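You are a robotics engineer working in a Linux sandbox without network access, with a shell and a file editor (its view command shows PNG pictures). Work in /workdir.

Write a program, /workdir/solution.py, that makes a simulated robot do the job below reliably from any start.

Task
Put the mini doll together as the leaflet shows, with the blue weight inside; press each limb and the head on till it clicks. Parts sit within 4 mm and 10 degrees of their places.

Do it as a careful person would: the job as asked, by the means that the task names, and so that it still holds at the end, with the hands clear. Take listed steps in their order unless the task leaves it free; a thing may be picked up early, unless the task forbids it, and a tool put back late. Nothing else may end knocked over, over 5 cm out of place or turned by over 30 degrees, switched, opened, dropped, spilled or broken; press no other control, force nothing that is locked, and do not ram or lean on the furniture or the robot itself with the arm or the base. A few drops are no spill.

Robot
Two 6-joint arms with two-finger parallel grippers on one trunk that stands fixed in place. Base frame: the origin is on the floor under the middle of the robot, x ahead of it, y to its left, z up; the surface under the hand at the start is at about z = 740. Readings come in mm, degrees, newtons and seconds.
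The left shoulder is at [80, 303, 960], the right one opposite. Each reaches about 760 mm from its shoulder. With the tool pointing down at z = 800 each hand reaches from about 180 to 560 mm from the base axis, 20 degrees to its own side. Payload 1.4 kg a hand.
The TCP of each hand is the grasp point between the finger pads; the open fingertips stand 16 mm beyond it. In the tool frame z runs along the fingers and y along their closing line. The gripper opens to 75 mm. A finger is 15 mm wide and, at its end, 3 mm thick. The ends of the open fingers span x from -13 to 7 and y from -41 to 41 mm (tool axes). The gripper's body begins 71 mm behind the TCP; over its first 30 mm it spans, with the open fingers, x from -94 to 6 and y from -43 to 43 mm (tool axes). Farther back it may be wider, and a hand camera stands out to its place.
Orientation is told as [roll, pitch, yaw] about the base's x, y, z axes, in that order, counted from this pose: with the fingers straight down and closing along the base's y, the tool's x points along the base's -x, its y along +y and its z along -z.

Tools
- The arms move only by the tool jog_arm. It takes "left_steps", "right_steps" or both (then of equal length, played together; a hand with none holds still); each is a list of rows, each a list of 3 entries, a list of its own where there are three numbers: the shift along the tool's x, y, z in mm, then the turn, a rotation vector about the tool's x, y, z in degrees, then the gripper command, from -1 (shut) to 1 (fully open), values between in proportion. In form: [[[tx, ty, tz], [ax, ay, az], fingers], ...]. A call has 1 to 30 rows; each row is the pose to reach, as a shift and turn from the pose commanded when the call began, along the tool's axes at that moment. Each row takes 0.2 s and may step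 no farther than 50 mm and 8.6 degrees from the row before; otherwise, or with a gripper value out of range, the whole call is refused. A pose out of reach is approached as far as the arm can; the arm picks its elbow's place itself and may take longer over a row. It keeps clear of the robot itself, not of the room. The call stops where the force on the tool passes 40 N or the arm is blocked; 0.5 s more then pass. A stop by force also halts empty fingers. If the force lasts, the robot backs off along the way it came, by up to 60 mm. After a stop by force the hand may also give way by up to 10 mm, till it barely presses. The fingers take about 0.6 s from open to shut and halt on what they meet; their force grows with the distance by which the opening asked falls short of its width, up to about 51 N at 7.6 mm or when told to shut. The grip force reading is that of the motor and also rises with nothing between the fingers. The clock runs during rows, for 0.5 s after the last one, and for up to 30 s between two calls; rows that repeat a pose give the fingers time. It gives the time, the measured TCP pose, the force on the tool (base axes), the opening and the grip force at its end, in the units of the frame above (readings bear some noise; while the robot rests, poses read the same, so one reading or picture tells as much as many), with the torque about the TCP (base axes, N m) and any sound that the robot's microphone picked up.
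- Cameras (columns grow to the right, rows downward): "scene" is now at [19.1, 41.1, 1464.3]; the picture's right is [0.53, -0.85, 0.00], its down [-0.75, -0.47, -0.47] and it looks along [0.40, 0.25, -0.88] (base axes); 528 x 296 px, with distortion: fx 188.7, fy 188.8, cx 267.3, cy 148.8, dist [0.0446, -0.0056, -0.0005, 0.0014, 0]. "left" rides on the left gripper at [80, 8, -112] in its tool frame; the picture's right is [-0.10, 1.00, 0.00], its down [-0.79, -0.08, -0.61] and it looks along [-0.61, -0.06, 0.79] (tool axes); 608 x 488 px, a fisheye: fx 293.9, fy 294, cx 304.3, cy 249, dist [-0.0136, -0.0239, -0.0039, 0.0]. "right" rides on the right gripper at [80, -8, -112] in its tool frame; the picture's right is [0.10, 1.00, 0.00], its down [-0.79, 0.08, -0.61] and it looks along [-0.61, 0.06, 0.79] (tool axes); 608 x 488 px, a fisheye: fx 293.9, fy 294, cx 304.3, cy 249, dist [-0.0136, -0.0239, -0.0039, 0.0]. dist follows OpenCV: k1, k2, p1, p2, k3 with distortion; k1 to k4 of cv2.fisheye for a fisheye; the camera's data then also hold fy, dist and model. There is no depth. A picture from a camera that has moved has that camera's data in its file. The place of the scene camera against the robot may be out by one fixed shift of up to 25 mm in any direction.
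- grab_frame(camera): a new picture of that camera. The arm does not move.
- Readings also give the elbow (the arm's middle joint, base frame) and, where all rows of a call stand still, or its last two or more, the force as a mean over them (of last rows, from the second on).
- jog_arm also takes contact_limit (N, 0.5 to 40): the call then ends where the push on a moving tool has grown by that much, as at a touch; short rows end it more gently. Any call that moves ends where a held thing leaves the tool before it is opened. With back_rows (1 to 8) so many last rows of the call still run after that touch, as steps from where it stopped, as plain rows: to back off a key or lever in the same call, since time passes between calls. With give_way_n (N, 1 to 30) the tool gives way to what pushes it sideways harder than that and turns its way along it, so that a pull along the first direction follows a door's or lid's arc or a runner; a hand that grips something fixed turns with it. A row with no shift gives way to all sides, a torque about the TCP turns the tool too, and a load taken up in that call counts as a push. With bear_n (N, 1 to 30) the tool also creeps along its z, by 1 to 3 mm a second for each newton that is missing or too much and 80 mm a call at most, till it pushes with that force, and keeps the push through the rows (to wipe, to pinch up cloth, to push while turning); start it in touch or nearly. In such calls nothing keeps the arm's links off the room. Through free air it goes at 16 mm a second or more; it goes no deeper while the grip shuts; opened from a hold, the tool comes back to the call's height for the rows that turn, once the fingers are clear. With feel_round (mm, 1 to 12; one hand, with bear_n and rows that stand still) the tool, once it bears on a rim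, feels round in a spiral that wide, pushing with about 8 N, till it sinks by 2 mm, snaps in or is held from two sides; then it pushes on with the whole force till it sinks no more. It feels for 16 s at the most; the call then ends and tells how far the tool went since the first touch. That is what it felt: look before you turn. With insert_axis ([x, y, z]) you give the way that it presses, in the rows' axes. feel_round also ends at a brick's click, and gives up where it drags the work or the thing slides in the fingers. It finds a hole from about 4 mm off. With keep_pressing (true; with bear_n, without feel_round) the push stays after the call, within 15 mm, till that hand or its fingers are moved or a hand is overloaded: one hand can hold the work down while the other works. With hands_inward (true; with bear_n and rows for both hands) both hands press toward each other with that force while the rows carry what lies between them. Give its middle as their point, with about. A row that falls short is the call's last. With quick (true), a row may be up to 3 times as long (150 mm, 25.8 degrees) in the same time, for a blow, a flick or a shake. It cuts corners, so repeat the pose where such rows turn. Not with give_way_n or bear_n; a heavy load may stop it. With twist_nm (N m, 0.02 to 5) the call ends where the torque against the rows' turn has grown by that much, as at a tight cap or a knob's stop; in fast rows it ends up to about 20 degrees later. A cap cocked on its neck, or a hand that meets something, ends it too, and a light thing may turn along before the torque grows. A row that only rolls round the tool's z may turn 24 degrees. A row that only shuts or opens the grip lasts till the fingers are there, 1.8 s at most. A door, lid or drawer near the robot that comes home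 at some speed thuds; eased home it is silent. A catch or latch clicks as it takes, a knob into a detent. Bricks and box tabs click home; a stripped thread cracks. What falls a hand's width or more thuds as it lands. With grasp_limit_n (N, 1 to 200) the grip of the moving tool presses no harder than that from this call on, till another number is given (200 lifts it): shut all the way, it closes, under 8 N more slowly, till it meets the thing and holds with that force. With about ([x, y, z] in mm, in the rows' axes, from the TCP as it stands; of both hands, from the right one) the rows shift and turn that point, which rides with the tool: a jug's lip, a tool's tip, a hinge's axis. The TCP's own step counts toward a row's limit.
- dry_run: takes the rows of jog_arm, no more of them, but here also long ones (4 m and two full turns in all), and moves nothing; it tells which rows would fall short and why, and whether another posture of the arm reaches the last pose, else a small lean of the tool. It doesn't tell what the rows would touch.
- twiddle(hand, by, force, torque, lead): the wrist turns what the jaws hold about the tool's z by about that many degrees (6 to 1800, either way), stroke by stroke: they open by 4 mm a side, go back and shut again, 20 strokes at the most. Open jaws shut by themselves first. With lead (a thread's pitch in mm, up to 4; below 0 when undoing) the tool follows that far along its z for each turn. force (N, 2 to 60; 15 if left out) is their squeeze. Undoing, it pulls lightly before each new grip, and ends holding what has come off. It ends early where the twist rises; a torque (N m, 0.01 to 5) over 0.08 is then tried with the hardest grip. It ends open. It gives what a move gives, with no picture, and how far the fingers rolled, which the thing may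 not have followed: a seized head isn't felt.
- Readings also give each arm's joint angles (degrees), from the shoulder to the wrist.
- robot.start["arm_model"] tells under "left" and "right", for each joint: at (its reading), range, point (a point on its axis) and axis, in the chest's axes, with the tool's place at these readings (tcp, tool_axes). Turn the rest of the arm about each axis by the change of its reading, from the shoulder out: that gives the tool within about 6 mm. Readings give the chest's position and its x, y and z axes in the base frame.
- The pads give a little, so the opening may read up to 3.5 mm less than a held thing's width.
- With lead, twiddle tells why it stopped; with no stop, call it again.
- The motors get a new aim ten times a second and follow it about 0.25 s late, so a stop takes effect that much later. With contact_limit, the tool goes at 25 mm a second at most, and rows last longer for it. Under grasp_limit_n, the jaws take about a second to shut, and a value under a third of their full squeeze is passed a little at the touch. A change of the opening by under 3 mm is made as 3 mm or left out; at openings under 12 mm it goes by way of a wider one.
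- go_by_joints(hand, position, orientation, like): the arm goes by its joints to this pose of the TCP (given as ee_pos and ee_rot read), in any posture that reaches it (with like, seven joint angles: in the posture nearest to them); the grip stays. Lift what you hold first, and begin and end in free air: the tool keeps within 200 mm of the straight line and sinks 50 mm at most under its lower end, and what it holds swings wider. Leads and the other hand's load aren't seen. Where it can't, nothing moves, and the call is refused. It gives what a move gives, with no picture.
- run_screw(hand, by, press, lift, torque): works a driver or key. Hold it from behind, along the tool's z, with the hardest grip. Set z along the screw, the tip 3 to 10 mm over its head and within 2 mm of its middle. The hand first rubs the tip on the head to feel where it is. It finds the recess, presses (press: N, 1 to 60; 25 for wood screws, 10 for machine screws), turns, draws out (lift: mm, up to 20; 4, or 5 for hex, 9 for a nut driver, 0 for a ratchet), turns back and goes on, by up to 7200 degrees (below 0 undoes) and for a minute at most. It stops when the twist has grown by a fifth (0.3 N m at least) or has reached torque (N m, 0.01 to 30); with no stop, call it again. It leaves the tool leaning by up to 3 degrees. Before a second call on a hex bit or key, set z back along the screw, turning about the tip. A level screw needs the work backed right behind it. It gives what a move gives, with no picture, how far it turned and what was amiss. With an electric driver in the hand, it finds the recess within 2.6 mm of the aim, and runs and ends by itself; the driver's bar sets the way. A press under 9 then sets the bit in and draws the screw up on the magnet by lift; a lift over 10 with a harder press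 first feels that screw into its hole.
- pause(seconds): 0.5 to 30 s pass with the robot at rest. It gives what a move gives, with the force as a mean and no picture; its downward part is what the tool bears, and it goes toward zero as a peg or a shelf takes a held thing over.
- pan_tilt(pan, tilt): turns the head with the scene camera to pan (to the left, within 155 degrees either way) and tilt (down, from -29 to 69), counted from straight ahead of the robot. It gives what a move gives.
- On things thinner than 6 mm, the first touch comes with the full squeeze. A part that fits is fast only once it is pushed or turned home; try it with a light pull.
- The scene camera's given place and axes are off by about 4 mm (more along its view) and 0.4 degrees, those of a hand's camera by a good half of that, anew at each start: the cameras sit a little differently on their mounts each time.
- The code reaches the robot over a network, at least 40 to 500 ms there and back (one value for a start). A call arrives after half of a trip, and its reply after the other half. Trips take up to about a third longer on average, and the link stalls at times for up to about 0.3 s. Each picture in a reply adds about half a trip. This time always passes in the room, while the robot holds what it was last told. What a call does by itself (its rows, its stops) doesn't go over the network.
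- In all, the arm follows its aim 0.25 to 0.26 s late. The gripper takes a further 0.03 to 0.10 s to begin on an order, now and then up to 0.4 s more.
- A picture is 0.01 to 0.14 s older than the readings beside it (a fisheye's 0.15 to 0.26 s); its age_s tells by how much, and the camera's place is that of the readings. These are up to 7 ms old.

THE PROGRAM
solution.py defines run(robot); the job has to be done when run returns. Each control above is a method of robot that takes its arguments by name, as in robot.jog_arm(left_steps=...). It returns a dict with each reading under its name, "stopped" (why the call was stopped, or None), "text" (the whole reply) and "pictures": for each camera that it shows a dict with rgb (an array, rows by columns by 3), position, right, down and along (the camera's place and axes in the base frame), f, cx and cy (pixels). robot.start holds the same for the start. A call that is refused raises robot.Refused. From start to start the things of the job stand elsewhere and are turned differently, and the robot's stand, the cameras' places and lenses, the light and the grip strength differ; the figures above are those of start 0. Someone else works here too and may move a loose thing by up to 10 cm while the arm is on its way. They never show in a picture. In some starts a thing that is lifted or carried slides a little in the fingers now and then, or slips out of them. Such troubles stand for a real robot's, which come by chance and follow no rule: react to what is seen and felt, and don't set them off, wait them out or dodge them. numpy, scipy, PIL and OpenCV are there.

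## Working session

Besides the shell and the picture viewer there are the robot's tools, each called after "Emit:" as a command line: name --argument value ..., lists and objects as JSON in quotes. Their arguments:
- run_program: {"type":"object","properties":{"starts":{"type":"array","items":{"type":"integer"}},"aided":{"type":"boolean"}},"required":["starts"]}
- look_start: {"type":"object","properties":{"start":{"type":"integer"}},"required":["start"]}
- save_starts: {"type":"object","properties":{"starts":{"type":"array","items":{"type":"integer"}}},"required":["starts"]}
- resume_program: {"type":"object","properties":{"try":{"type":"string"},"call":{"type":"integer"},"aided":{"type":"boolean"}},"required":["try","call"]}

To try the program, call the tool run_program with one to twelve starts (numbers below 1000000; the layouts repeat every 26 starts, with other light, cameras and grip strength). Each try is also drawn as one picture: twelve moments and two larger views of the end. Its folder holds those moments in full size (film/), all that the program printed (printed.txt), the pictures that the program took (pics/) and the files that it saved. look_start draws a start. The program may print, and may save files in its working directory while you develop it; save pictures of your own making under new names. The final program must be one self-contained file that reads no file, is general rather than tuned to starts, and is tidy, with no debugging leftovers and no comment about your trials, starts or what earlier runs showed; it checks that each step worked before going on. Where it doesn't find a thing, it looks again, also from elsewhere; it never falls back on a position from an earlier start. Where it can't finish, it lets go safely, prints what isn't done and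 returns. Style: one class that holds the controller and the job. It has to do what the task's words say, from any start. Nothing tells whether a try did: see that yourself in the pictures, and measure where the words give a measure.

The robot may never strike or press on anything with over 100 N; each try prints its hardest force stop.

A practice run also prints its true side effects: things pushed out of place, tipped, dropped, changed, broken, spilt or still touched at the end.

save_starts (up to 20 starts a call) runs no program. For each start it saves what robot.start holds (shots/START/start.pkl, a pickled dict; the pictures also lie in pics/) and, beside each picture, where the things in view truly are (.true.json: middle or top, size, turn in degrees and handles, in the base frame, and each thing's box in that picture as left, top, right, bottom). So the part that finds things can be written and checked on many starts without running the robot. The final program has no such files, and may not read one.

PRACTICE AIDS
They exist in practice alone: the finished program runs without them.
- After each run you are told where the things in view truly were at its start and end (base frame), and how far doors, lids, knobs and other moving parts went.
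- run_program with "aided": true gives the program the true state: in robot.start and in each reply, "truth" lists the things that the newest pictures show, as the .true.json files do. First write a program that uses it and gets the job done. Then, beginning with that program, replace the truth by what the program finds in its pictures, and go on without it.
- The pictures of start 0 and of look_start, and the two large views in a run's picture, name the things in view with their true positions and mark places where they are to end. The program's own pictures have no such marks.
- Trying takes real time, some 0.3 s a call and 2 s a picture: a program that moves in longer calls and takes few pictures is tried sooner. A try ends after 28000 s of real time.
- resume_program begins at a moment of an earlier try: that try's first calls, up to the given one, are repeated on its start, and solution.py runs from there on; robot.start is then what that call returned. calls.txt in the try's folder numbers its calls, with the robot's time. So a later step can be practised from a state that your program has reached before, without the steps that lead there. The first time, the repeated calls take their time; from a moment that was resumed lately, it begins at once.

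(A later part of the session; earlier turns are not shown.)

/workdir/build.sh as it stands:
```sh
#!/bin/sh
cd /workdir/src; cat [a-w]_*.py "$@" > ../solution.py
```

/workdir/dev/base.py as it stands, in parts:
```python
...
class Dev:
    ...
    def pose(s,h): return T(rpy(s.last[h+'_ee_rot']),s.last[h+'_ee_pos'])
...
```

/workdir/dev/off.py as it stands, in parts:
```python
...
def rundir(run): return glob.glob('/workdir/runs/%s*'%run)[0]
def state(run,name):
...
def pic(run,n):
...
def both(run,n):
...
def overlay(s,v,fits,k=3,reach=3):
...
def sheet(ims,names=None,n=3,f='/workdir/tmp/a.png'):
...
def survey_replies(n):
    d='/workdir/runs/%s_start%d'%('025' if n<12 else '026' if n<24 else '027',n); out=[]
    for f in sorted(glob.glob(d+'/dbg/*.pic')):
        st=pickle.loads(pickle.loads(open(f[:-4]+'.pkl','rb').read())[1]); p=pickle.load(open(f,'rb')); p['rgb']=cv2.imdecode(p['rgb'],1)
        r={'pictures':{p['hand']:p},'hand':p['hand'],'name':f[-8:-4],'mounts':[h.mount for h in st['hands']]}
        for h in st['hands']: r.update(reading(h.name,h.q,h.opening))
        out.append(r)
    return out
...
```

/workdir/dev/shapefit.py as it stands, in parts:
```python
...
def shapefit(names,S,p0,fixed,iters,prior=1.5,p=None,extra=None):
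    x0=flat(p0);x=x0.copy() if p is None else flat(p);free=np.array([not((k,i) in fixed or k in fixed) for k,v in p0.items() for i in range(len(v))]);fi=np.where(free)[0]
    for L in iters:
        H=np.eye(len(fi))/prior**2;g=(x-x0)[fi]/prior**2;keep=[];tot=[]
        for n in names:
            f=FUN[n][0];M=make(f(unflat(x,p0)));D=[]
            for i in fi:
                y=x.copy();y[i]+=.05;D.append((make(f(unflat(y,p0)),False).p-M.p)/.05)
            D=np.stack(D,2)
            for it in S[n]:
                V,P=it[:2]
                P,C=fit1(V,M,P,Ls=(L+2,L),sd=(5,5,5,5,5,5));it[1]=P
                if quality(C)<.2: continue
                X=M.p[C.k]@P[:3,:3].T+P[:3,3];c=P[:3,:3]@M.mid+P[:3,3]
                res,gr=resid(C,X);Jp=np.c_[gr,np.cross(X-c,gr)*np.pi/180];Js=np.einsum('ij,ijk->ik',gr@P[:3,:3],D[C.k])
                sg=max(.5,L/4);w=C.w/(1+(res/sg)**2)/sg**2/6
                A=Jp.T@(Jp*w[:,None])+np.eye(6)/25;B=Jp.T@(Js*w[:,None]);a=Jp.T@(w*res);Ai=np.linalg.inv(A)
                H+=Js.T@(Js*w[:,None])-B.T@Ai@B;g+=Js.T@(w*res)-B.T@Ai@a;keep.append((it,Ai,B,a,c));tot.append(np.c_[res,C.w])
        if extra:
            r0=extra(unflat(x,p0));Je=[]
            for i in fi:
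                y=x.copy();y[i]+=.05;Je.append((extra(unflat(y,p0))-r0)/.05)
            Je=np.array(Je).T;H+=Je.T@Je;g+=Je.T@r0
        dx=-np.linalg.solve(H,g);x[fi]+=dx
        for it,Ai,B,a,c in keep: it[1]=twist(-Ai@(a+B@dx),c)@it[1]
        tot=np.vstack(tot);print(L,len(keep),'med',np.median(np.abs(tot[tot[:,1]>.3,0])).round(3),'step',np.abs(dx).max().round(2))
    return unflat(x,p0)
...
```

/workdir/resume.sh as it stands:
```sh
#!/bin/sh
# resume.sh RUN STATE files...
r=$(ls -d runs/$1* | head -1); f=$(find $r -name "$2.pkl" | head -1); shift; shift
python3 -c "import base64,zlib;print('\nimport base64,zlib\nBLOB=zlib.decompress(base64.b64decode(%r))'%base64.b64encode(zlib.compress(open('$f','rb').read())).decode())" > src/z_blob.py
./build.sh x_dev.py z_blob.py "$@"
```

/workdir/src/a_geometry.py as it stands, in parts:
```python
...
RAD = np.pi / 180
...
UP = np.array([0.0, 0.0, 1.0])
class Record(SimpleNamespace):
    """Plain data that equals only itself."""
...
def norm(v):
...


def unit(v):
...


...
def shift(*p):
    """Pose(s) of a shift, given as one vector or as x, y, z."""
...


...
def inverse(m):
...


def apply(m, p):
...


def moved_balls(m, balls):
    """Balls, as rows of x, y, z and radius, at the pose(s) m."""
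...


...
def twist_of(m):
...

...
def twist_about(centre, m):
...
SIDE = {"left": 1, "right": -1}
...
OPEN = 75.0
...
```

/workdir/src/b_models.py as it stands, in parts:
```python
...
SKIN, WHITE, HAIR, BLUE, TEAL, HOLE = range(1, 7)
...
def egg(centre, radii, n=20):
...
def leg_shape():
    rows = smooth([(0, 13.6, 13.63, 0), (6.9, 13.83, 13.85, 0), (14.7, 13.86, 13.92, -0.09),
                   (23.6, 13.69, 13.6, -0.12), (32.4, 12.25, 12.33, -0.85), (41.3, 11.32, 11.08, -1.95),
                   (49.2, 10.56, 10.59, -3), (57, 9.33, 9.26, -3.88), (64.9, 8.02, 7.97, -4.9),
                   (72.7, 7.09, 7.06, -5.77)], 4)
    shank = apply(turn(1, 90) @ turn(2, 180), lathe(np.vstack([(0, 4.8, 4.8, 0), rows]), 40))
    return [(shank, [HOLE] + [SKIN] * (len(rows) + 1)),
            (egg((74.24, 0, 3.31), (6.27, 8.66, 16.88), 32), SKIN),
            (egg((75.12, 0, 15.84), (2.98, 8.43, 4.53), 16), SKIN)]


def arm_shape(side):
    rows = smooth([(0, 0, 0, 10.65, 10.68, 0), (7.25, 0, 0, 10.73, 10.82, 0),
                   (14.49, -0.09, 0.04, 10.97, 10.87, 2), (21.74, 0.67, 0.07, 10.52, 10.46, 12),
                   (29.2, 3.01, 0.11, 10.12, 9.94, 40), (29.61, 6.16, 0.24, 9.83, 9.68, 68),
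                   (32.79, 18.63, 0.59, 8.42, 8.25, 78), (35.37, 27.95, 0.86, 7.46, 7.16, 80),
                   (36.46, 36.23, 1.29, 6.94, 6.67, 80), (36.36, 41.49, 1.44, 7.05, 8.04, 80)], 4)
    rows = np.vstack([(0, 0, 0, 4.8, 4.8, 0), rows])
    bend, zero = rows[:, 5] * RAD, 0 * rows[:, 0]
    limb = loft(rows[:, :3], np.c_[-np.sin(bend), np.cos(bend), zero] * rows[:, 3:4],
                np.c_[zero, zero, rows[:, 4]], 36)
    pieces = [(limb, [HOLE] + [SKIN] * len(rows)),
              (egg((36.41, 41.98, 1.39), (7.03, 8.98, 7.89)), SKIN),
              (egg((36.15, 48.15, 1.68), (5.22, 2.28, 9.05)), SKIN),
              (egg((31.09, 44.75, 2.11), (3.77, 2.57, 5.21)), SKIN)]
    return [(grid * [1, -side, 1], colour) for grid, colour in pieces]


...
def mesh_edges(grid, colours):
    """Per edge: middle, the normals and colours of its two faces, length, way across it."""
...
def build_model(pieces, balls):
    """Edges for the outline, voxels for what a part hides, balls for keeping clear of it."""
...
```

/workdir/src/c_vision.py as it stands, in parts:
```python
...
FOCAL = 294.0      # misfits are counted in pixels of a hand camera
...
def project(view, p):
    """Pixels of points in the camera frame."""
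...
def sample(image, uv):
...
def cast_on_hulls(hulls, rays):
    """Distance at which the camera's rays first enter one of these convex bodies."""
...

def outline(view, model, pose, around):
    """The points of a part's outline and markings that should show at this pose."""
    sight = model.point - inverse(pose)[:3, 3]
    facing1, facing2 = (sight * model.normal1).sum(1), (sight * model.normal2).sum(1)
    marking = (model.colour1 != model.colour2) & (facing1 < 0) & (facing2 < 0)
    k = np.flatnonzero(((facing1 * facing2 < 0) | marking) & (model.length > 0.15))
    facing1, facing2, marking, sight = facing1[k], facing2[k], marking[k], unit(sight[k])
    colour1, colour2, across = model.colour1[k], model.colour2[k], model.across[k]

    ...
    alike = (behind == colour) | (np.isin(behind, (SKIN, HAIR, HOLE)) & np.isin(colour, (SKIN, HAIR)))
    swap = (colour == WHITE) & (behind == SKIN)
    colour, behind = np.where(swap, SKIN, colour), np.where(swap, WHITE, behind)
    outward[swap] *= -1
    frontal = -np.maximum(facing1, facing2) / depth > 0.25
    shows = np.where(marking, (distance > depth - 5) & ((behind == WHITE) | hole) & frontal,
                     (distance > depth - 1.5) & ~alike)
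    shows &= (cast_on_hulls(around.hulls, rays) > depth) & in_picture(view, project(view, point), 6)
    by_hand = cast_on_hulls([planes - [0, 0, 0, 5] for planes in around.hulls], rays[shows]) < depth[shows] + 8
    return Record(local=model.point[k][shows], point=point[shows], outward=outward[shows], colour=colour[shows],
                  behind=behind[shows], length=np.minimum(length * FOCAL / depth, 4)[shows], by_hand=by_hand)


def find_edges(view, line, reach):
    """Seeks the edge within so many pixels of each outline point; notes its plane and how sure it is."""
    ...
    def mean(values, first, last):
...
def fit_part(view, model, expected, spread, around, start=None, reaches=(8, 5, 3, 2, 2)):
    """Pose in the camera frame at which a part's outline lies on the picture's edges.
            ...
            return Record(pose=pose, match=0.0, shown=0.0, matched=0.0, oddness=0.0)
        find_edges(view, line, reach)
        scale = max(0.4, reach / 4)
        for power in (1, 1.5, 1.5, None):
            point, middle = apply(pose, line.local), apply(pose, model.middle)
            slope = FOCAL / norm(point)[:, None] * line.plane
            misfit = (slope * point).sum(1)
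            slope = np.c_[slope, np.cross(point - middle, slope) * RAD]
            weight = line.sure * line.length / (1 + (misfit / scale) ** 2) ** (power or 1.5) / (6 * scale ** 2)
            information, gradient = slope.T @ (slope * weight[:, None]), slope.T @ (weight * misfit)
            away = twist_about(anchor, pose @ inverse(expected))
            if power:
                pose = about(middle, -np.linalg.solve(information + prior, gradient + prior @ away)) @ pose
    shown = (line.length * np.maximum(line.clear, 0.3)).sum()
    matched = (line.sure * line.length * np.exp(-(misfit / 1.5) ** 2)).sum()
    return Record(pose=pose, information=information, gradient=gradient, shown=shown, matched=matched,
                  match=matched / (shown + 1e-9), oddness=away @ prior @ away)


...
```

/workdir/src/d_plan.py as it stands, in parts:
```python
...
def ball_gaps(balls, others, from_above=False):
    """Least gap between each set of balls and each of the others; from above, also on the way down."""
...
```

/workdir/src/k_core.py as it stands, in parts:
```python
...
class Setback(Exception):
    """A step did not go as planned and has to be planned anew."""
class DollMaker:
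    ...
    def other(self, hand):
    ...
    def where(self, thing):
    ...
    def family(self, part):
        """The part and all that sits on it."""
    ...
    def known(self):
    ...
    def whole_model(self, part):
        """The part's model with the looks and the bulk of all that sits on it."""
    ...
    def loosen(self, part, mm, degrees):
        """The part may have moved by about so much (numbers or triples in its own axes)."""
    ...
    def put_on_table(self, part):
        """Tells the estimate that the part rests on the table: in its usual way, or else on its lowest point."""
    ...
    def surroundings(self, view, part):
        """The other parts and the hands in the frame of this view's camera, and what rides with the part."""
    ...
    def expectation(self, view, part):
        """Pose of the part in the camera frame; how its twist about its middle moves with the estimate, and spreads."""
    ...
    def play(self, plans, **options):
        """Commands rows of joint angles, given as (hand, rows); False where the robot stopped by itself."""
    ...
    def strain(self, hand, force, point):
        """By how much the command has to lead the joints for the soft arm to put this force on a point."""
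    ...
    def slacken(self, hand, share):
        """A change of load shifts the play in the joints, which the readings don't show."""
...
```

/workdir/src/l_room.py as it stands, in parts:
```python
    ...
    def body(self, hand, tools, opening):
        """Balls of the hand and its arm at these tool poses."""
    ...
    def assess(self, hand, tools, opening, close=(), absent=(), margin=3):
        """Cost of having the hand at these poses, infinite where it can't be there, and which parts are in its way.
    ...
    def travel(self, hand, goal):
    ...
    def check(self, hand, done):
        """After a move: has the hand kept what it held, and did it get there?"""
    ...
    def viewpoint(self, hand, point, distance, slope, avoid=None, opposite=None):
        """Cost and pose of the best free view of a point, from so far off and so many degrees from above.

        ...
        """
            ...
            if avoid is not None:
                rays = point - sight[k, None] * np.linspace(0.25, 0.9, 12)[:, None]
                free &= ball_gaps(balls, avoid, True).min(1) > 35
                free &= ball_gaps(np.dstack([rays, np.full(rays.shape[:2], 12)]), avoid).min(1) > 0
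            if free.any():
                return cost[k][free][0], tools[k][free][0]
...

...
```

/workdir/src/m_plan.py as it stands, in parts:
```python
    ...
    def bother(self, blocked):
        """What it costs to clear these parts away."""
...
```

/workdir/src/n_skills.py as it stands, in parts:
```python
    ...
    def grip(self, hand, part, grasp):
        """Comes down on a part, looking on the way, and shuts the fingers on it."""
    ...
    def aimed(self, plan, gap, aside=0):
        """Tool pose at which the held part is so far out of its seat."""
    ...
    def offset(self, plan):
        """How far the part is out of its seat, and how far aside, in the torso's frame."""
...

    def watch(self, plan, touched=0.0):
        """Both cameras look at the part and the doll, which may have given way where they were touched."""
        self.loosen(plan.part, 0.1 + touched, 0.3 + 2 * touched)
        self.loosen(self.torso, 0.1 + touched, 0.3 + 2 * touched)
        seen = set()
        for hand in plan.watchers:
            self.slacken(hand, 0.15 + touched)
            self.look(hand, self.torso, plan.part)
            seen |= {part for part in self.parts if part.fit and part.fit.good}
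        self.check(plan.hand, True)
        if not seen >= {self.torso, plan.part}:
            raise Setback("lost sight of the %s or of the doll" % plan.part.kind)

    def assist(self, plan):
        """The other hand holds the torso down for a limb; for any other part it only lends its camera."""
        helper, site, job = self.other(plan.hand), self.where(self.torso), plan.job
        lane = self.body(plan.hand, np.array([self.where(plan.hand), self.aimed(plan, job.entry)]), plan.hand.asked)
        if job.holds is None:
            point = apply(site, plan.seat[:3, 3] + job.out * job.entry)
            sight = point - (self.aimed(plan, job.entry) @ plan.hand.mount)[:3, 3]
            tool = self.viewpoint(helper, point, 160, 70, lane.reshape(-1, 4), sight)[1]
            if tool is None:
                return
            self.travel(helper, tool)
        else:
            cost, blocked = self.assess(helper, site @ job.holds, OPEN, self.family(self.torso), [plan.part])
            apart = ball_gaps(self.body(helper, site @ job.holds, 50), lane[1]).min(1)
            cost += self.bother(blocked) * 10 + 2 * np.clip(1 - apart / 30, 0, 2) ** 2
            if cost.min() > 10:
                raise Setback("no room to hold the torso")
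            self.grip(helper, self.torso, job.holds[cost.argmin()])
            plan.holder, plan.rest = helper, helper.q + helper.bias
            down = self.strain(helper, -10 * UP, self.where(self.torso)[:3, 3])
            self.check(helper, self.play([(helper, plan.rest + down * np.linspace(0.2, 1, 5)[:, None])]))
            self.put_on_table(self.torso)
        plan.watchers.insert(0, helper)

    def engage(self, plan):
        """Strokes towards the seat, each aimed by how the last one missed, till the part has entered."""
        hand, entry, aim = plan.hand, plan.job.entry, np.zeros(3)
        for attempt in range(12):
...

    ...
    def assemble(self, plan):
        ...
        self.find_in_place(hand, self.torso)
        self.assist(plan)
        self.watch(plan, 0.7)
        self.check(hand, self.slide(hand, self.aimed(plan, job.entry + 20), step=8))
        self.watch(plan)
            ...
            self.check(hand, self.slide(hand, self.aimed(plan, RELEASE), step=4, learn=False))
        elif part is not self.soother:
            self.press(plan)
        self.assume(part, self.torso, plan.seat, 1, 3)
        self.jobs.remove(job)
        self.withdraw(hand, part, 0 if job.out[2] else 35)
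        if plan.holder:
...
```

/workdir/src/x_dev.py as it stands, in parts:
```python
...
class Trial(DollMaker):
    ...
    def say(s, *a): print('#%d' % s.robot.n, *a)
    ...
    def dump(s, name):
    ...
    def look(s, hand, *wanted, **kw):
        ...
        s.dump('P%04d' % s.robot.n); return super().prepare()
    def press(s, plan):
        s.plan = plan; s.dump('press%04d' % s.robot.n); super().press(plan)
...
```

```bash
cd /workdir && cat > dev/ed.py <<'E'
def sub(f,a,b,c=1):
    f='/workdir/src/'+f; s=open(f).read(); assert s.count(a)>=1,(f,a); assert c==0 or s.count(a)==c,(f,a,s.count(a)); open(f,'w').write(s.replace(a,b))
def cut(f,a,b,new):
    """replace from the start of a up to (not including) b"""
    f='/workdir/src/'+f; s=open(f).read(); i=s.index(a); j=s.index(b,i+1) if b else len(s); open(f,'w').write(s[:i]+new+s[j:])
E
cd dev; python3 - <<'E'
from ed import *
sub('c_vision.py','''            weight = line.sure * line.length / (1 + (misfit / scale) ** 2) ** (power or 1.5) / (6 * scale ** 2)
''','''            weight = line.sure * line.length / (1 + (misfit / scale) ** 2) ** (power or 1.5)
            weight /= 6 * scale ** 2 * (1 + (150 / norm(point)) ** 2)
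''')
sub('l_room.py','''                free &= ball_gaps(np.dstack([rays, np.full(rays.shape[:2], 12)]), avoid).min(1) > 0
''','''                rays = np.dstack([rays, np.zeros(rays.shape[:2])])
                free &= ball_gaps(rays, avoid).min(1) > 12
                free &= ball_gaps(rays, moved_balls(self.where(self.torso), self.whole_model(self.torso).balls)).min(1) > 4
''')
sub('l_room.py','np.linspace(0.25, 0.9, 12)','np.linspace(0.15, 0.9, 14)')
cut('n_skills.py','    def watch(self','    def engage(self','''    def watch(self, plan, touched=0.0):
        """The cameras look at the part and the doll, which may have given way where they were touched."""
        for doubt in (touched, touched + 1.5, touched + 4):
            self.loosen(plan.part, 0.1 + doubt, 0.3 + 2.5 * doubt)
            self.loosen(self.torso, 0.1 + doubt, 0.3 + 2 * doubt)
            seen = {}
            for hand in plan.watchers:
                self.slacken(hand, 0.15 + touched)
                self.look(hand, self.torso, plan.part)
                seen[hand] = {part for part in self.parts if part.fit and part.fit.good}
            self.check(plan.hand, True)
            if (set.union(*seen.values()) if plan.holder else seen[plan.watchers[0]]) >= {self.torso, plan.part}:
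                return
        raise Setback("lost sight of the %s or of the doll" % plan.part.kind)

    def observe(self, plan):
        """The other hand lends its camera, from the side."""
        helper, job = self.other(plan.hand), plan.job
        lane = self.body(plan.hand, np.array([self.where(plan.hand), self.aimed(plan, job.entry)]), plan.hand.opening)
        point = apply(self.where(self.torso), plan.seat[:3, 3] + job.out * job.entry)
        sight = point - (self.aimed(plan, job.entry) @ plan.hand.mount)[:3, 3]
        tool = self.viewpoint(helper, point, 160, 70 if job.out[2] else 55, lane.reshape(-1, 4), sight)[1]
        if tool is not None:
            self.travel(helper, tool)
            plan.watchers.insert(0, helper)

    def hold(self, plan):
        """The other hand takes the torso and holds it down."""
        helper, site, job = self.other(plan.hand), self.where(self.torso), plan.job
        cost, blocked = self.assess(helper, site @ job.holds, OPEN, self.family(self.torso), [plan.part])
        apart = ball_gaps(self.body(helper, site @ job.holds, OPEN),
                          self.body(plan.hand, self.aimed(plan, 0), plan.hand.opening)).min(1)
        cost += self.bother(blocked) * 10 + 2 * np.clip(1 - apart / 25, 0, 2) ** 2
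        if cost.min() > 10:
            raise Setback("no room to hold the torso")
        self.grip(helper, self.torso, shift(job.out) @ job.holds[cost.argmin()])
        plan.holder, plan.rest, plan.watchers = helper, helper.q + helper.bias, [helper, plan.hand]
        down = self.strain(helper, -10 * UP, self.where(self.torso)[:3, 3])
        self.check(helper, self.play([(helper, plan.rest + down * np.linspace(0.2, 1, 5)[:, None])]))
        self.put_on_table(self.torso)
        self.watch(plan, 0.7)

''')
sub('n_skills.py','''        self.assist(plan)
        self.watch(plan, 0.7)
''','''        self.observe(plan)
        self.watch(plan, 2)
''')
sub('n_skills.py','''        elif part is not self.soother:
            self.press(plan)
''','''        elif part is not self.soother:
            if job.holds is not None:
                self.hold(plan)
            self.press(plan)
''')
sub('x_dev.py','''    def press(s, plan):''','''    def hold(s, plan):
        s.plan = plan; s.dump('hold%04d' % s.robot.n); s.say('HOLD'); super().hold(plan)
    def press(s, plan):''')
E
cd ..; ./resume.sh 031 P0101
```

```text
(no output)
```

Emit:
resume_program --try "031_start10" --call 101 --aided true

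```text
start 10: the program crashed; ended at 195 s after 14 calls; force stops 0; side effects: md leg b is still touched; picture: runs/032_start10/film.png
truly, at the start (base frame, mm): mini doll torso middle [464.0, 153.0, 788.0], turned -141.0 degrees; body weight middle [543.0, 154.0, 781.0], turned -44.0 degrees; mini doll leg middle [435.0, 289.0, 758.0], turned 23.0 degrees; mini doll leg middle [455.0, -4.0, 758.0], turned 14.0 degrees; mini doll arm middle [668.0, 327.0, 750.0], turned -144.0 degrees; mini doll arm middle [552.0, 3.0, 750.0], turned 165.0 degrees; mini doll head middle [646.0, 204.0, 774.0], turned 57.0 degrees; magnetic soother middle [607.0, -91.0, 748.0], turned 166.0 degrees; pink baby t-shirt middle [583.0, -450.0, 742.0], its own corners (two of the hem, then the upper outer ends) [[416.0, -603.0, 742.0], [388.0, -335.0, 745.0], [649.0, -233.0, 743.0], [693.0, -649.0, 743.0]], the middle of its top edge [743.0, -433.0, 742.0], 100% lying open
truly, at the end (base frame, mm): mini doll torso middle [470.0, 107.0, 788.0], turned -89.0 degrees; body weight middle [469.0, 108.0, 805.0], turned -39.0 degrees; mini doll leg middle [435.0, 289.0, 758.0], turned 23.0 degrees; mini doll leg middle [455.0, -4.0, 758.0], turned 87.0 degrees; mini doll arm middle [668.0, 327.0, 750.0], turned -144.0 degrees; mini doll arm middle [552.0, 3.0, 750.0], turned 165.0 degrees; mini doll head middle [646.0, 204.0, 774.0], turned 57.0 degrees; magnetic soother middle [607.0, -91.0, 748.0], turned 166.0 degrees; leaflet middle [834.0, 150.0, 873.0], turned -86.0 degrees
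rue torso:0.79/555/2 head:0.86/89/0 weigh:0.92/47/0 leg:0.84/97/0 leg:0.88/254/0 lefta:0.88/162/1 sooth:0.81/68/0
#106 look right True torso:0.76/598/8 head:0.88/62/0 weigh:0.96/33/0 leg:0.83/107/0 leg:0.75/231/0 lefta:0.96/104/1 sooth:0.78/63/0
#108 look right True torso:0.67/483/4 !head:0.56/42/0 leg:0.73/104/0 leg:0.65/211/2 lefta:0.93/84/0 sooth:0.77/61/0
#110 look right False torso:0.63/464/7 !head:0.48/29/0 leg:0.76/105/0 !leg:0.48/240/0 lefta:0.84/54/0 sooth:0.64/60/0
#113 look right False torso:0.65/504/2 head:0.72/59/0 leg:0.71/103/0 !leg:0.42/184/0 sooth:0.66/60/0
#114 look right False torso:0.67/504/0 head:0.72/60/0 leg:0.79/103/0 !leg:0.48/189/0 sooth:0.68/60/0
#115 look right False torso:0.66/504/0 head:0.75/60/0 leg:0.71/103/0 !leg:0.45/205/0 sooth:0.68/60/0
Setback: the leg doesn't show in the hand
Traceback (most recent call last):
  File "solution.py", line 1879, in run
    self.assemble(plan)
    ~~~~~~~~~~~~~^^^^^^
  File "solution.py", line 1992, in assemble
    s.say('JOB', plan.job.kind); super().assemble(plan); s.say('done', plan.job.kind, twist_of(inverse(plan.seat) @ plan.part.pose))
                                 ~~~~~~~~~~~~~~~~^^^^^^
  File "solution.py", line 1838, in assemble
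    self.pick(hand, part, plan.grasp)
    ~~~~~~~~~^^^^^^^^^^^^^^^^^^^^^^^^
  File "solution.py", line 1978, in pick
    s.say('PICK', hand.name, part.kind, 'at', twist_of(s.where(part)), 'tilt %.0f' % tilt_of(s.where(part) @ grasp)); super().pick(hand, part, grasp)
                                                                                                                      ~~~~~~~~~~~~^^^^^^^^^^^^^^^^^^^
  File "solution.py", line 1716, in pick
    self.inspect(hand, part)
    ~~~~~~~~~~~~^^^^^^^^^^^^
  File "solution.py", line 1710, in inspect
    raise Setback("the %s doesn't show in the hand" % part.kind)
<run_path>.Setback: the leg doesn't show in the hand

During handling of the above exception, another exception occurred:

Traceback (most recent call last):
  File "solution.py", line 1998, in run
    Trial(robot).run()
    ~~~~~~~~~~~~~~~~^^
  File "solution.py", line 1883, in run
    self.free_hands()
    ~~~~~~~~~~~~~~~^^
  File "solution.py", line 1867, in free_hands
    raise RuntimeError("setback")
RuntimeError: setback
```

```bash
cd /workdir/dev; export OMP_NUM_THREADS=1 OPENBLAS_NUM_THREADS=1; cat > refine.py <<'E'
"""refine.py KIND RUN... : Gauss-Newton on the decimal literals of a shape function, from logged pictures"""
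from off import *
import re
from scipy.spatial import cKDTree
kind=sys.argv[1]; runs=[a for a in sys.argv[2:] if a[0]!='-']
text=open('/workdir/src/b_models.py').read()
name={'arm':'arm_shape'}.get(kind,kind+'_shape')
i=text.index('HIP = {' if kind=='torso' else 'def '+name); j=text.index('\n\n\n',text.index('def '+name)); body=text[i:j]
spans=[m.span() for m in re.finditer(r'-?\d+\.\d+',body)]; x0=np.array([float(body[a:b]) for a,b in spans])
def source(x,fmt='%.6f'):
    out=body
    for (a,b),v in list(zip(spans,x))[::-1]: out=out[:a]+fmt%v+out[b:]
    return out
def pieces(x,k):
    g=dict(globals()); exec(source(x),g); return g[name](SIDE[k.split()[0]]) if kind=='arm' else g[name]()
def points(x,k):
    return np.concatenate([mesh_edges(g,np.zeros((len(g)-1,g.shape[1])))[0] for g,c in pieces(x,k)])
far=float(os.environ.get('FAR',260)); S=[]; last={}
for run in runs:
    for f in sorted(glob.glob(rundir(run)+'/dbg/*.pic')):
        n=int(f[-8:-4]); s=state(run,n); h=s.hands[pic(run,n)['hand']=='right']; v=None
        for p in s.known():
            if p.kind.split()[-1]!=kind: continue
            e=s.expectation(Record(hand=h),p)
            if norm(e.middle)>far or e.wobble>6 or e.middle[2]<.5*norm(e.middle): continue
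            key=(run,h.name,p.index)
            if key in last and norm(twist_of(inverse(last[key])@e.pose))<9: continue
            if v is None: s,v=both(run,n); p=s.parts[p.index]; h=v.hand
            sp=e.spread+np.diag([1.]*3+[1.]*3)**2; around=s.surroundings(v,p)
            fit=fit_part(v,p.model,e.pose,sp,around)
            if fit.match>.45 and fit.shown>80: S.append(Record(v=v,kind=p.kind,pose=fit.pose,expected=e.pose,spread=sp,around=around,name='%s/%d'%(run,n),d=norm(e.middle))); last[key]=e.pose
print(len(S),'samples',np.percentile([a.d for a in S],[0,25,50,75,100]))
x=x0.copy(); prior=np.r_[np.full(len(x),1/float(os.environ.get('SD',.4))**2),float(os.environ.get('BIAS',1e6))]; bias=0
for it in range(int(os.environ.get('IT',4))+1):
    H=np.diag(prior); g=prior*np.r_[x-x0,0]; tot=[]; ms=[]
    for k in {a.kind for a in S}:
        M=build_model(pieces(x,k),[(0,0,0,1)]); D=np.stack([(points(x+.02*d,k)-M.point)/.02 for d in np.eye(len(x))],2); tree=cKDTree(M.point)
        for a in S:
            if a.kind!=k: continue
            fit=fit_part(a.v,M,a.expected,a.spread,a.around,a.pose,(3,2,2)); a.pose=fit.pose; a.M=M; a.match=fit.match; ms.append(fit.match)
            l=outline(a.v,M,a.pose,a.around); find_edges(a.v,l,2); idx=tree.query(l.local)[1]; mid=apply(a.pose,M.middle)
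            sl=FOCAL/norm(l.point)[:,None]*l.plane; res=(sl*l.point).sum(1)
            Jp=np.c_[sl,np.cross(l.point-mid,sl)*RAD]; Js=np.c_[np.einsum('ij,ijk->ik',sl@a.pose[:3,:3],D[idx]),np.ones(len(res))]
            w=l.sure*l.length/(1+(res/.7)**2)/(.5**2*6); P=np.linalg.inv(a.spread)
            A=Jp.T@(Jp*w[:,None])+P; B=Jp.T@(Js*w[:,None]); r=Jp.T@(w*res)+P@twist_about(mid,a.pose@inverse(a.expected)); Ai=np.linalg.inv(A)
            H+=Js.T@(Js*w[:,None])-B.T@Ai@B; g+=Js.T@(w*res)-B.T@Ai@r; tot.append(res[l.sure>.5])
    dx=-np.linalg.solve(H,g); print(it,'median res %.3f'%np.median(np.abs(np.concatenate(tot))),'match %.3f'%np.mean(ms),'step %.2f'%np.abs(dx).max(),'bias %.2f'%dx[-1],flush=True)
    best=x.copy(); x=x+dx[:-1]
new=source(best,'%.2f'); print(new)
if '-w' in sys.argv:
    text=open('/workdir/src/b_models.py').read(); open('/workdir/src/b_models.py','w').write(text.replace(body,new))
S.sort(key=lambda a:a.match); ims=[]
for a in S[:3]+S[3::max(1,(len(S)-3)//3)][:3]:
    ims.append(overlay(Record(surroundings=lambda v,p:a.around),a.v,[(Record(model=a.M),a.pose)],k=4))
sheet(ims,['%s %.2f'%(a.name,a.match) for a in S[:3]+S[3::max(1,(len(S)-3)//3)][:3]])
E
ls ../runs; time SD=0.6 BIAS=1 python3 refine.py leg 028 029 030 031 032
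```

```text
002_start1
004_start3
005_start0
006_start16
006_start2
007_start16
008_start0
009_start13
010_start13
011_start13
012_start13
013_start13
014_start13
014_start39
014_start65
015_start13
016_start13
017_start13
018_start13
019_start13
020_start13
021_start13
022_start13
023_start13
024_start13
025_start0
025_start1
025_start10
025_start11
025_start2
025_start3
025_start4
025_start5
025_start6
025_start7
025_start8
025_start9
026_start12
026_start13
026_start14
026_start15
026_start16
026_start17
026_start18
026_start19
026_start20
026_start21
026_start22
026_start23
027_start24
027_start25
028_start9
029_start10
030_start10
031_start10
032_start10
23 samples [ 89.3  145.27 174.09 248.   259.1 ]
0 median res 0.241 match 0.790 step 0.93 bias -0.08
1 median res 0.226 match 0.802 step 0.37 bias -0.09
2 median res 0.223 match 0.793 step 0.27 bias -0.09
3 median res 0.226 match 0.791 step 0.18 bias -0.08
4 median res 0.228 match 0.790 step 0.19 bias -0.08
def leg_shape():
    rows = smooth([(0, 13.47, 13.68, 0), (6.89, 13.66, 13.90, 0), (14.75, 14.02, 13.88, -0.22),
                   (23.45, 13.71, 13.71, -0.17), (32.47, 12.30, 12.43, -0.91), (41.29, 11.15, 11.28, -2.19),
                   (49.15, 10.65, 10.76, -3), (57, 9.37, 9.48, -3.97), (65.03, 7.86, 8.63, -5.12),
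                   (74.45, 7.64, 7.19, -5.75)], 4)
    shank = apply(turn(1, 90) @ turn(2, 180), lathe(np.vstack([(0, 4.80, 4.80, 0), rows]), 40))
    return [(shank, [HOLE] + [SKIN] * (len(rows) + 1)),
            (egg((74.55, 0, 3.31), (6.11, 8.88, 17.13), 32), SKIN),
            (egg((75.12, 0, 15.70), (3.05, 8.52, 4.40), 16), SKIN)]
real	0m5.544s
user	0m5.056s
sys	0m0.412s
```

View /workdir/tmp/a.png

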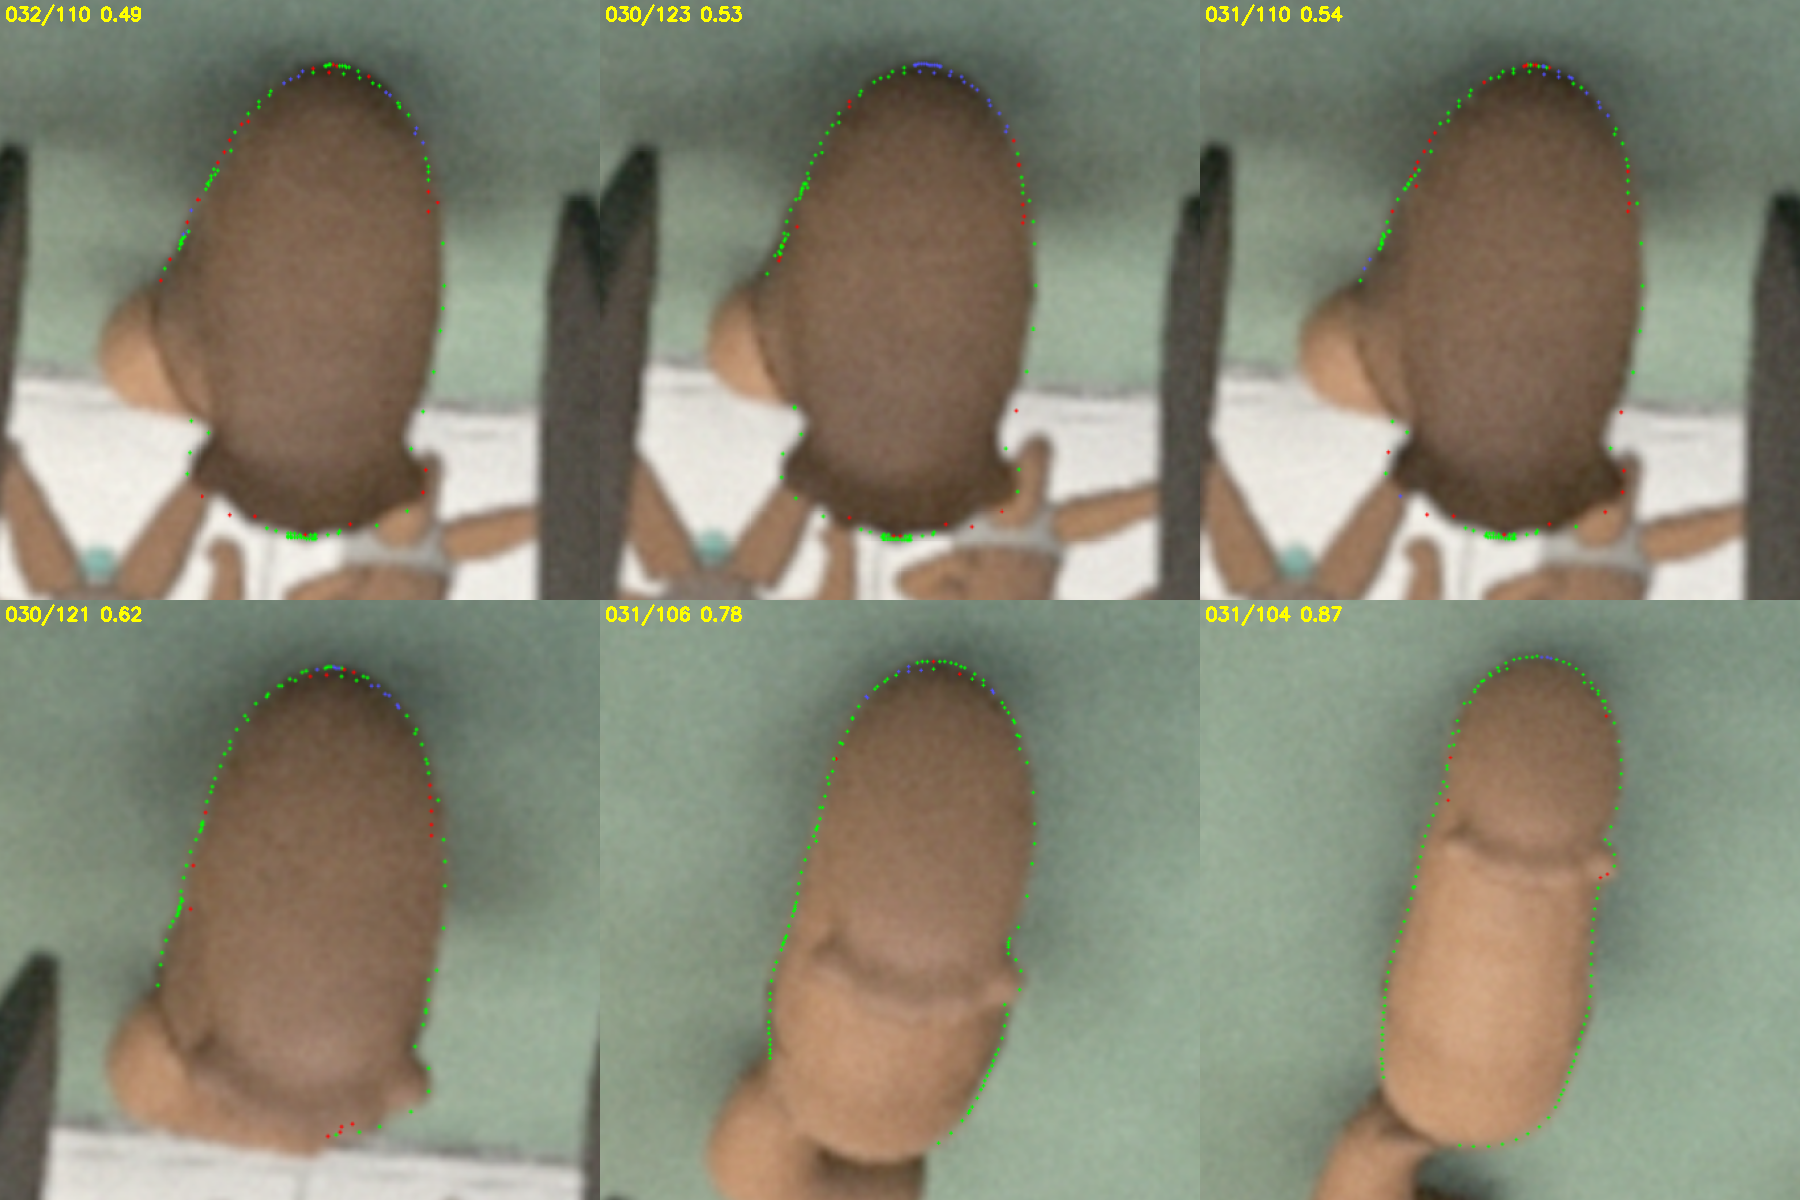

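```bash
cd /workdir/dev; export OMP_NUM_THREADS=1 OPENBLAS_NUM_THREADS=1; python3 - <<'E'
from ed import *
sub('c_vision.py','''    by_hand = cast_on_hulls(''','''    shows[shows] = ~doubled(point[shows], outward[shows], length[shows], colour[shows])
    by_hand = cast_on_hulls(''')
sub('c_vision.py','''def outline(view''','''def doubled(point, outward, length, colour):
    """Which outline points have another edge just outside them, closer than the voxels can tell."""
    sight, depth = unit(point), norm(point)[:, None]
    out, along = (depth * way @ sight.T for way in (outward, np.cross(outward, sight)))
    return ((out > 0.15) & (out < 1.6) & (np.abs(along) < 0.6 * length) & (outward @ outward.T > 0.8)
            & (colour[:, None] == colour)).any(1)


def outline(view''')
sub('b_models.py','(egg((74.24, 0, 3.31), (6.27, 8.66, 16.88), 32), SKIN)','(egg((74.24, 0, 3.31), (6.27, 8.66, 16.88), 56), SKIN)')
sub('b_models.py','(egg((75.12, 0, 15.84), (2.98, 8.43, 4.53), 16), SKIN)','(egg((75.12, 0, 15.84), (2.98, 8.43, 3.53), 28), SKIN)')
E
time SD=0.6 BIAS=1 IT=6 python3 refine.py leg 028 029 030 031 032
```

```text
23 samples [ 89.43 145.28 174.16 248.07 259.14]
0 median res 0.224 match 0.822 step 0.39 bias -0.08
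1 median res 0.205 match 0.829 step 0.14 bias -0.06
2 median res 0.204 match 0.828 step 0.09 bias -0.06
3 median res 0.204 match 0.829 step 0.08 bias -0.07
4 median res 0.202 match 0.830 step 0.11 bias -0.07
5 median res 0.200 match 0.833 step 0.07 bias -0.07
6 median res 0.198 match 0.832 step 0.18 bias -0.05
def leg_shape():
    rows = smooth([(0, 13.39, 13.66, 0), (6.89, 13.69, 13.89, 0), (14.75, 14.02, 13.87, -0.21),
                   (23.44, 13.65, 13.72, -0.16), (32.46, 12.27, 12.44, -0.82), (41.33, 11.14, 11.26, -2.21),
                   (49.13, 10.68, 10.71, -3), (57, 9.31, 9.45, -3.91), (64.98, 8.14, 8.12, -5.00),
                   (73.16, 6.88, 7.47, -5.81)], 4)
    shank = apply(turn(1, 90) @ turn(2, 180), lathe(np.vstack([(0, 4.80, 4.80, 0), rows]), 40))
    return [(shank, [HOLE] + [SKIN] * (len(rows) + 1)),
            (egg((74.65, 0, 3.18), (6.11, 8.81, 17.00), 56), SKIN),
            (egg((75.25, 0, 15.82), (2.97, 8.41, 4.25), 28), SKIN)]
real	0m7.414s
user	0m6.956s
sys	0m0.435s
```

View /workdir/tmp/a.png

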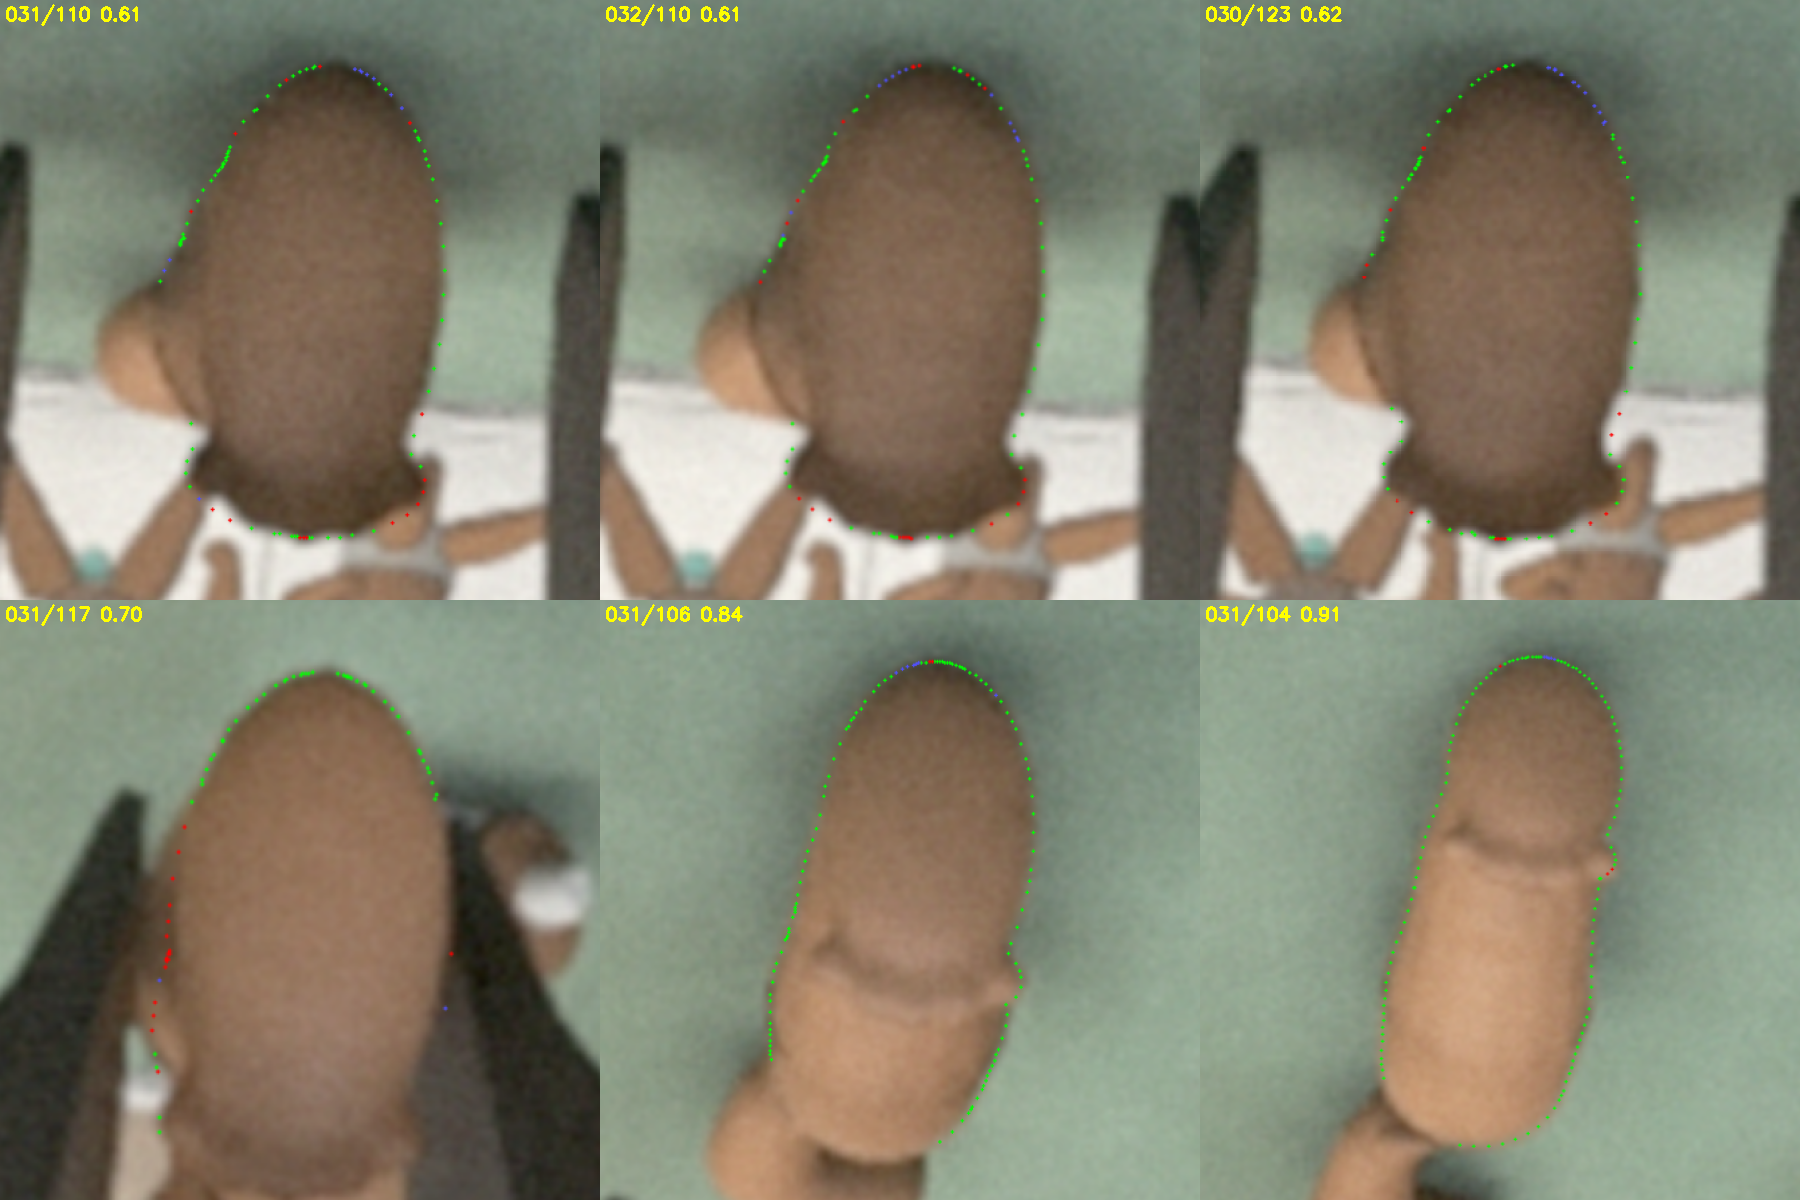

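```bash
cd /workdir/dev; export OMP_NUM_THREADS=1 OPENBLAS_NUM_THREADS=1; cat > t21.py <<'E'
from off import *
R=[]
for run in ('028','030','031'):
  for f in sorted(glob.glob(rundir(run)+'/dbg/*.pic'))[::2]:
    n=int(f[-8:-4]); s,v=both(run,n)
    img=v.rgb.astype(np.float32)
    for p in s.known():
        e=s.expectation(v,p)
        if norm(e.middle)>300 or e.wobble>6 or e.middle[2]<.5*norm(e.middle): continue
        around=s.surroundings(v,p); fit=fit_part(v,p.model,e.pose,e.spread+np.eye(6),around)
        if fit.match<.55: continue
        l=outline(v,p.model,fit.pose,around); find_edges(v,l,2); g=img.mean(2); si=unit(l.point)
        a,b=(sample(g,project(v,si+(l.offset[:,None]+d)*l.outward/FOCAL)) for d in (-2.5,2.5))
        k=(l.sure>.8)&(np.abs(l.offset)<1.8); R.append(np.c_[np.log(b/a)[k],l.offset[k],np.full(k.sum(),v.hand.index),l.length[k]])
R=np.vstack(R)
for h in (0,1):
  for lo in np.arange(-1.2,1.3,.2):
    k=(R[:,0]>lo)&(R[:,0]<=lo+.2)&(R[:,2]==h)
    if k.sum()>30: print(h,'%.1f %5d %.2f %.2f'%(lo+.1,k.sum(),np.median(R[k,1]),R[k,1].std()))
E
python3 t21.py
```

```text
0 -0.9   100 -0.06 0.35
0 -0.7   170 0.02 0.31
0 -0.5   124 0.07 0.31
0 -0.3   265 0.03 0.41
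0 -0.1   557 -0.02 0.28
0 0.1   556 -0.02 0.30
0 0.3   449 -0.02 0.32
0 0.5   337 0.04 0.28
0 0.7   243 0.01 0.27
0 0.9   217 0.11 0.23
0 1.1   119 0.11 0.32
0 1.3    57 0.03 0.29
1 -1.1    45 -0.19 0.63
1 -0.9   141 0.14 0.52
1 -0.7   296 0.09 0.48
1 -0.5   373 0.20 0.56
1 -0.3   425 0.06 0.48
1 -0.1  1045 -0.00 0.37
1 0.1  1322 -0.02 0.42
1 0.3  1174 -0.06 0.40
1 0.5  1003 -0.05 0.42
1 0.7   741 -0.06 0.35
1 0.9   375 -0.06 0.36
1 1.1   156 0.00 0.39
1 1.3    92 0.06 0.57/workdir/dev/t21.py:14: RuntimeWarning: divide by zero encountered in divide
  k=(l.sure>.8)&(np.abs(l.offset)<1.8); R.append(np.c_[np.log(b/a)[k],l.offset[k],np.full(k.sum(),v.hand.index),l.length[k]])
```

```bash
cd /workdir/dev; export OMP_NUM_THREADS=1 OPENBLAS_NUM_THREADS=1; SD=0.25 IT=5 python3 refine.py leg 028 029 030 031 032 -w | tail -9; python3 - <<'E'
from ed import *
sub('c_vision.py','np.exp(-(misfit / 1.5) ** 2)).sum()','np.exp(-misfit ** 2 / (2 + (120 / norm(point)) ** 2))).sum()')
E
cd ..; ./resume.sh 031 P0101
```

```text
def leg_shape():
    rows = smooth([(0, 13.50, 13.62, 0), (6.90, 13.74, 13.82, 0), (14.71, 13.92, 13.83, -0.11),
                   (23.56, 13.63, 13.64, -0.14), (32.41, 12.20, 12.36, -0.80), (41.27, 11.16, 11.18, -2.11),
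                   (49.19, 10.59, 10.64, -3), (57, 9.27, 9.35, -3.87), (64.91, 8.02, 8.02, -4.92),
                   (72.84, 7.09, 7.32, -5.84)], 4)
    shank = apply(turn(1, 90) @ turn(2, 180), lathe(np.vstack([(0, 4.80, 4.80, 0), rows]), 40))
    return [(shank, [HOLE] + [SKIN] * (len(rows) + 1)),
            (egg((74.51, 0, 3.28), (6.06, 8.77, 16.96), 56), SKIN),
            (egg((75.12, 0, 15.89), (2.97, 8.42, 3.89), 28), SKIN)]
```

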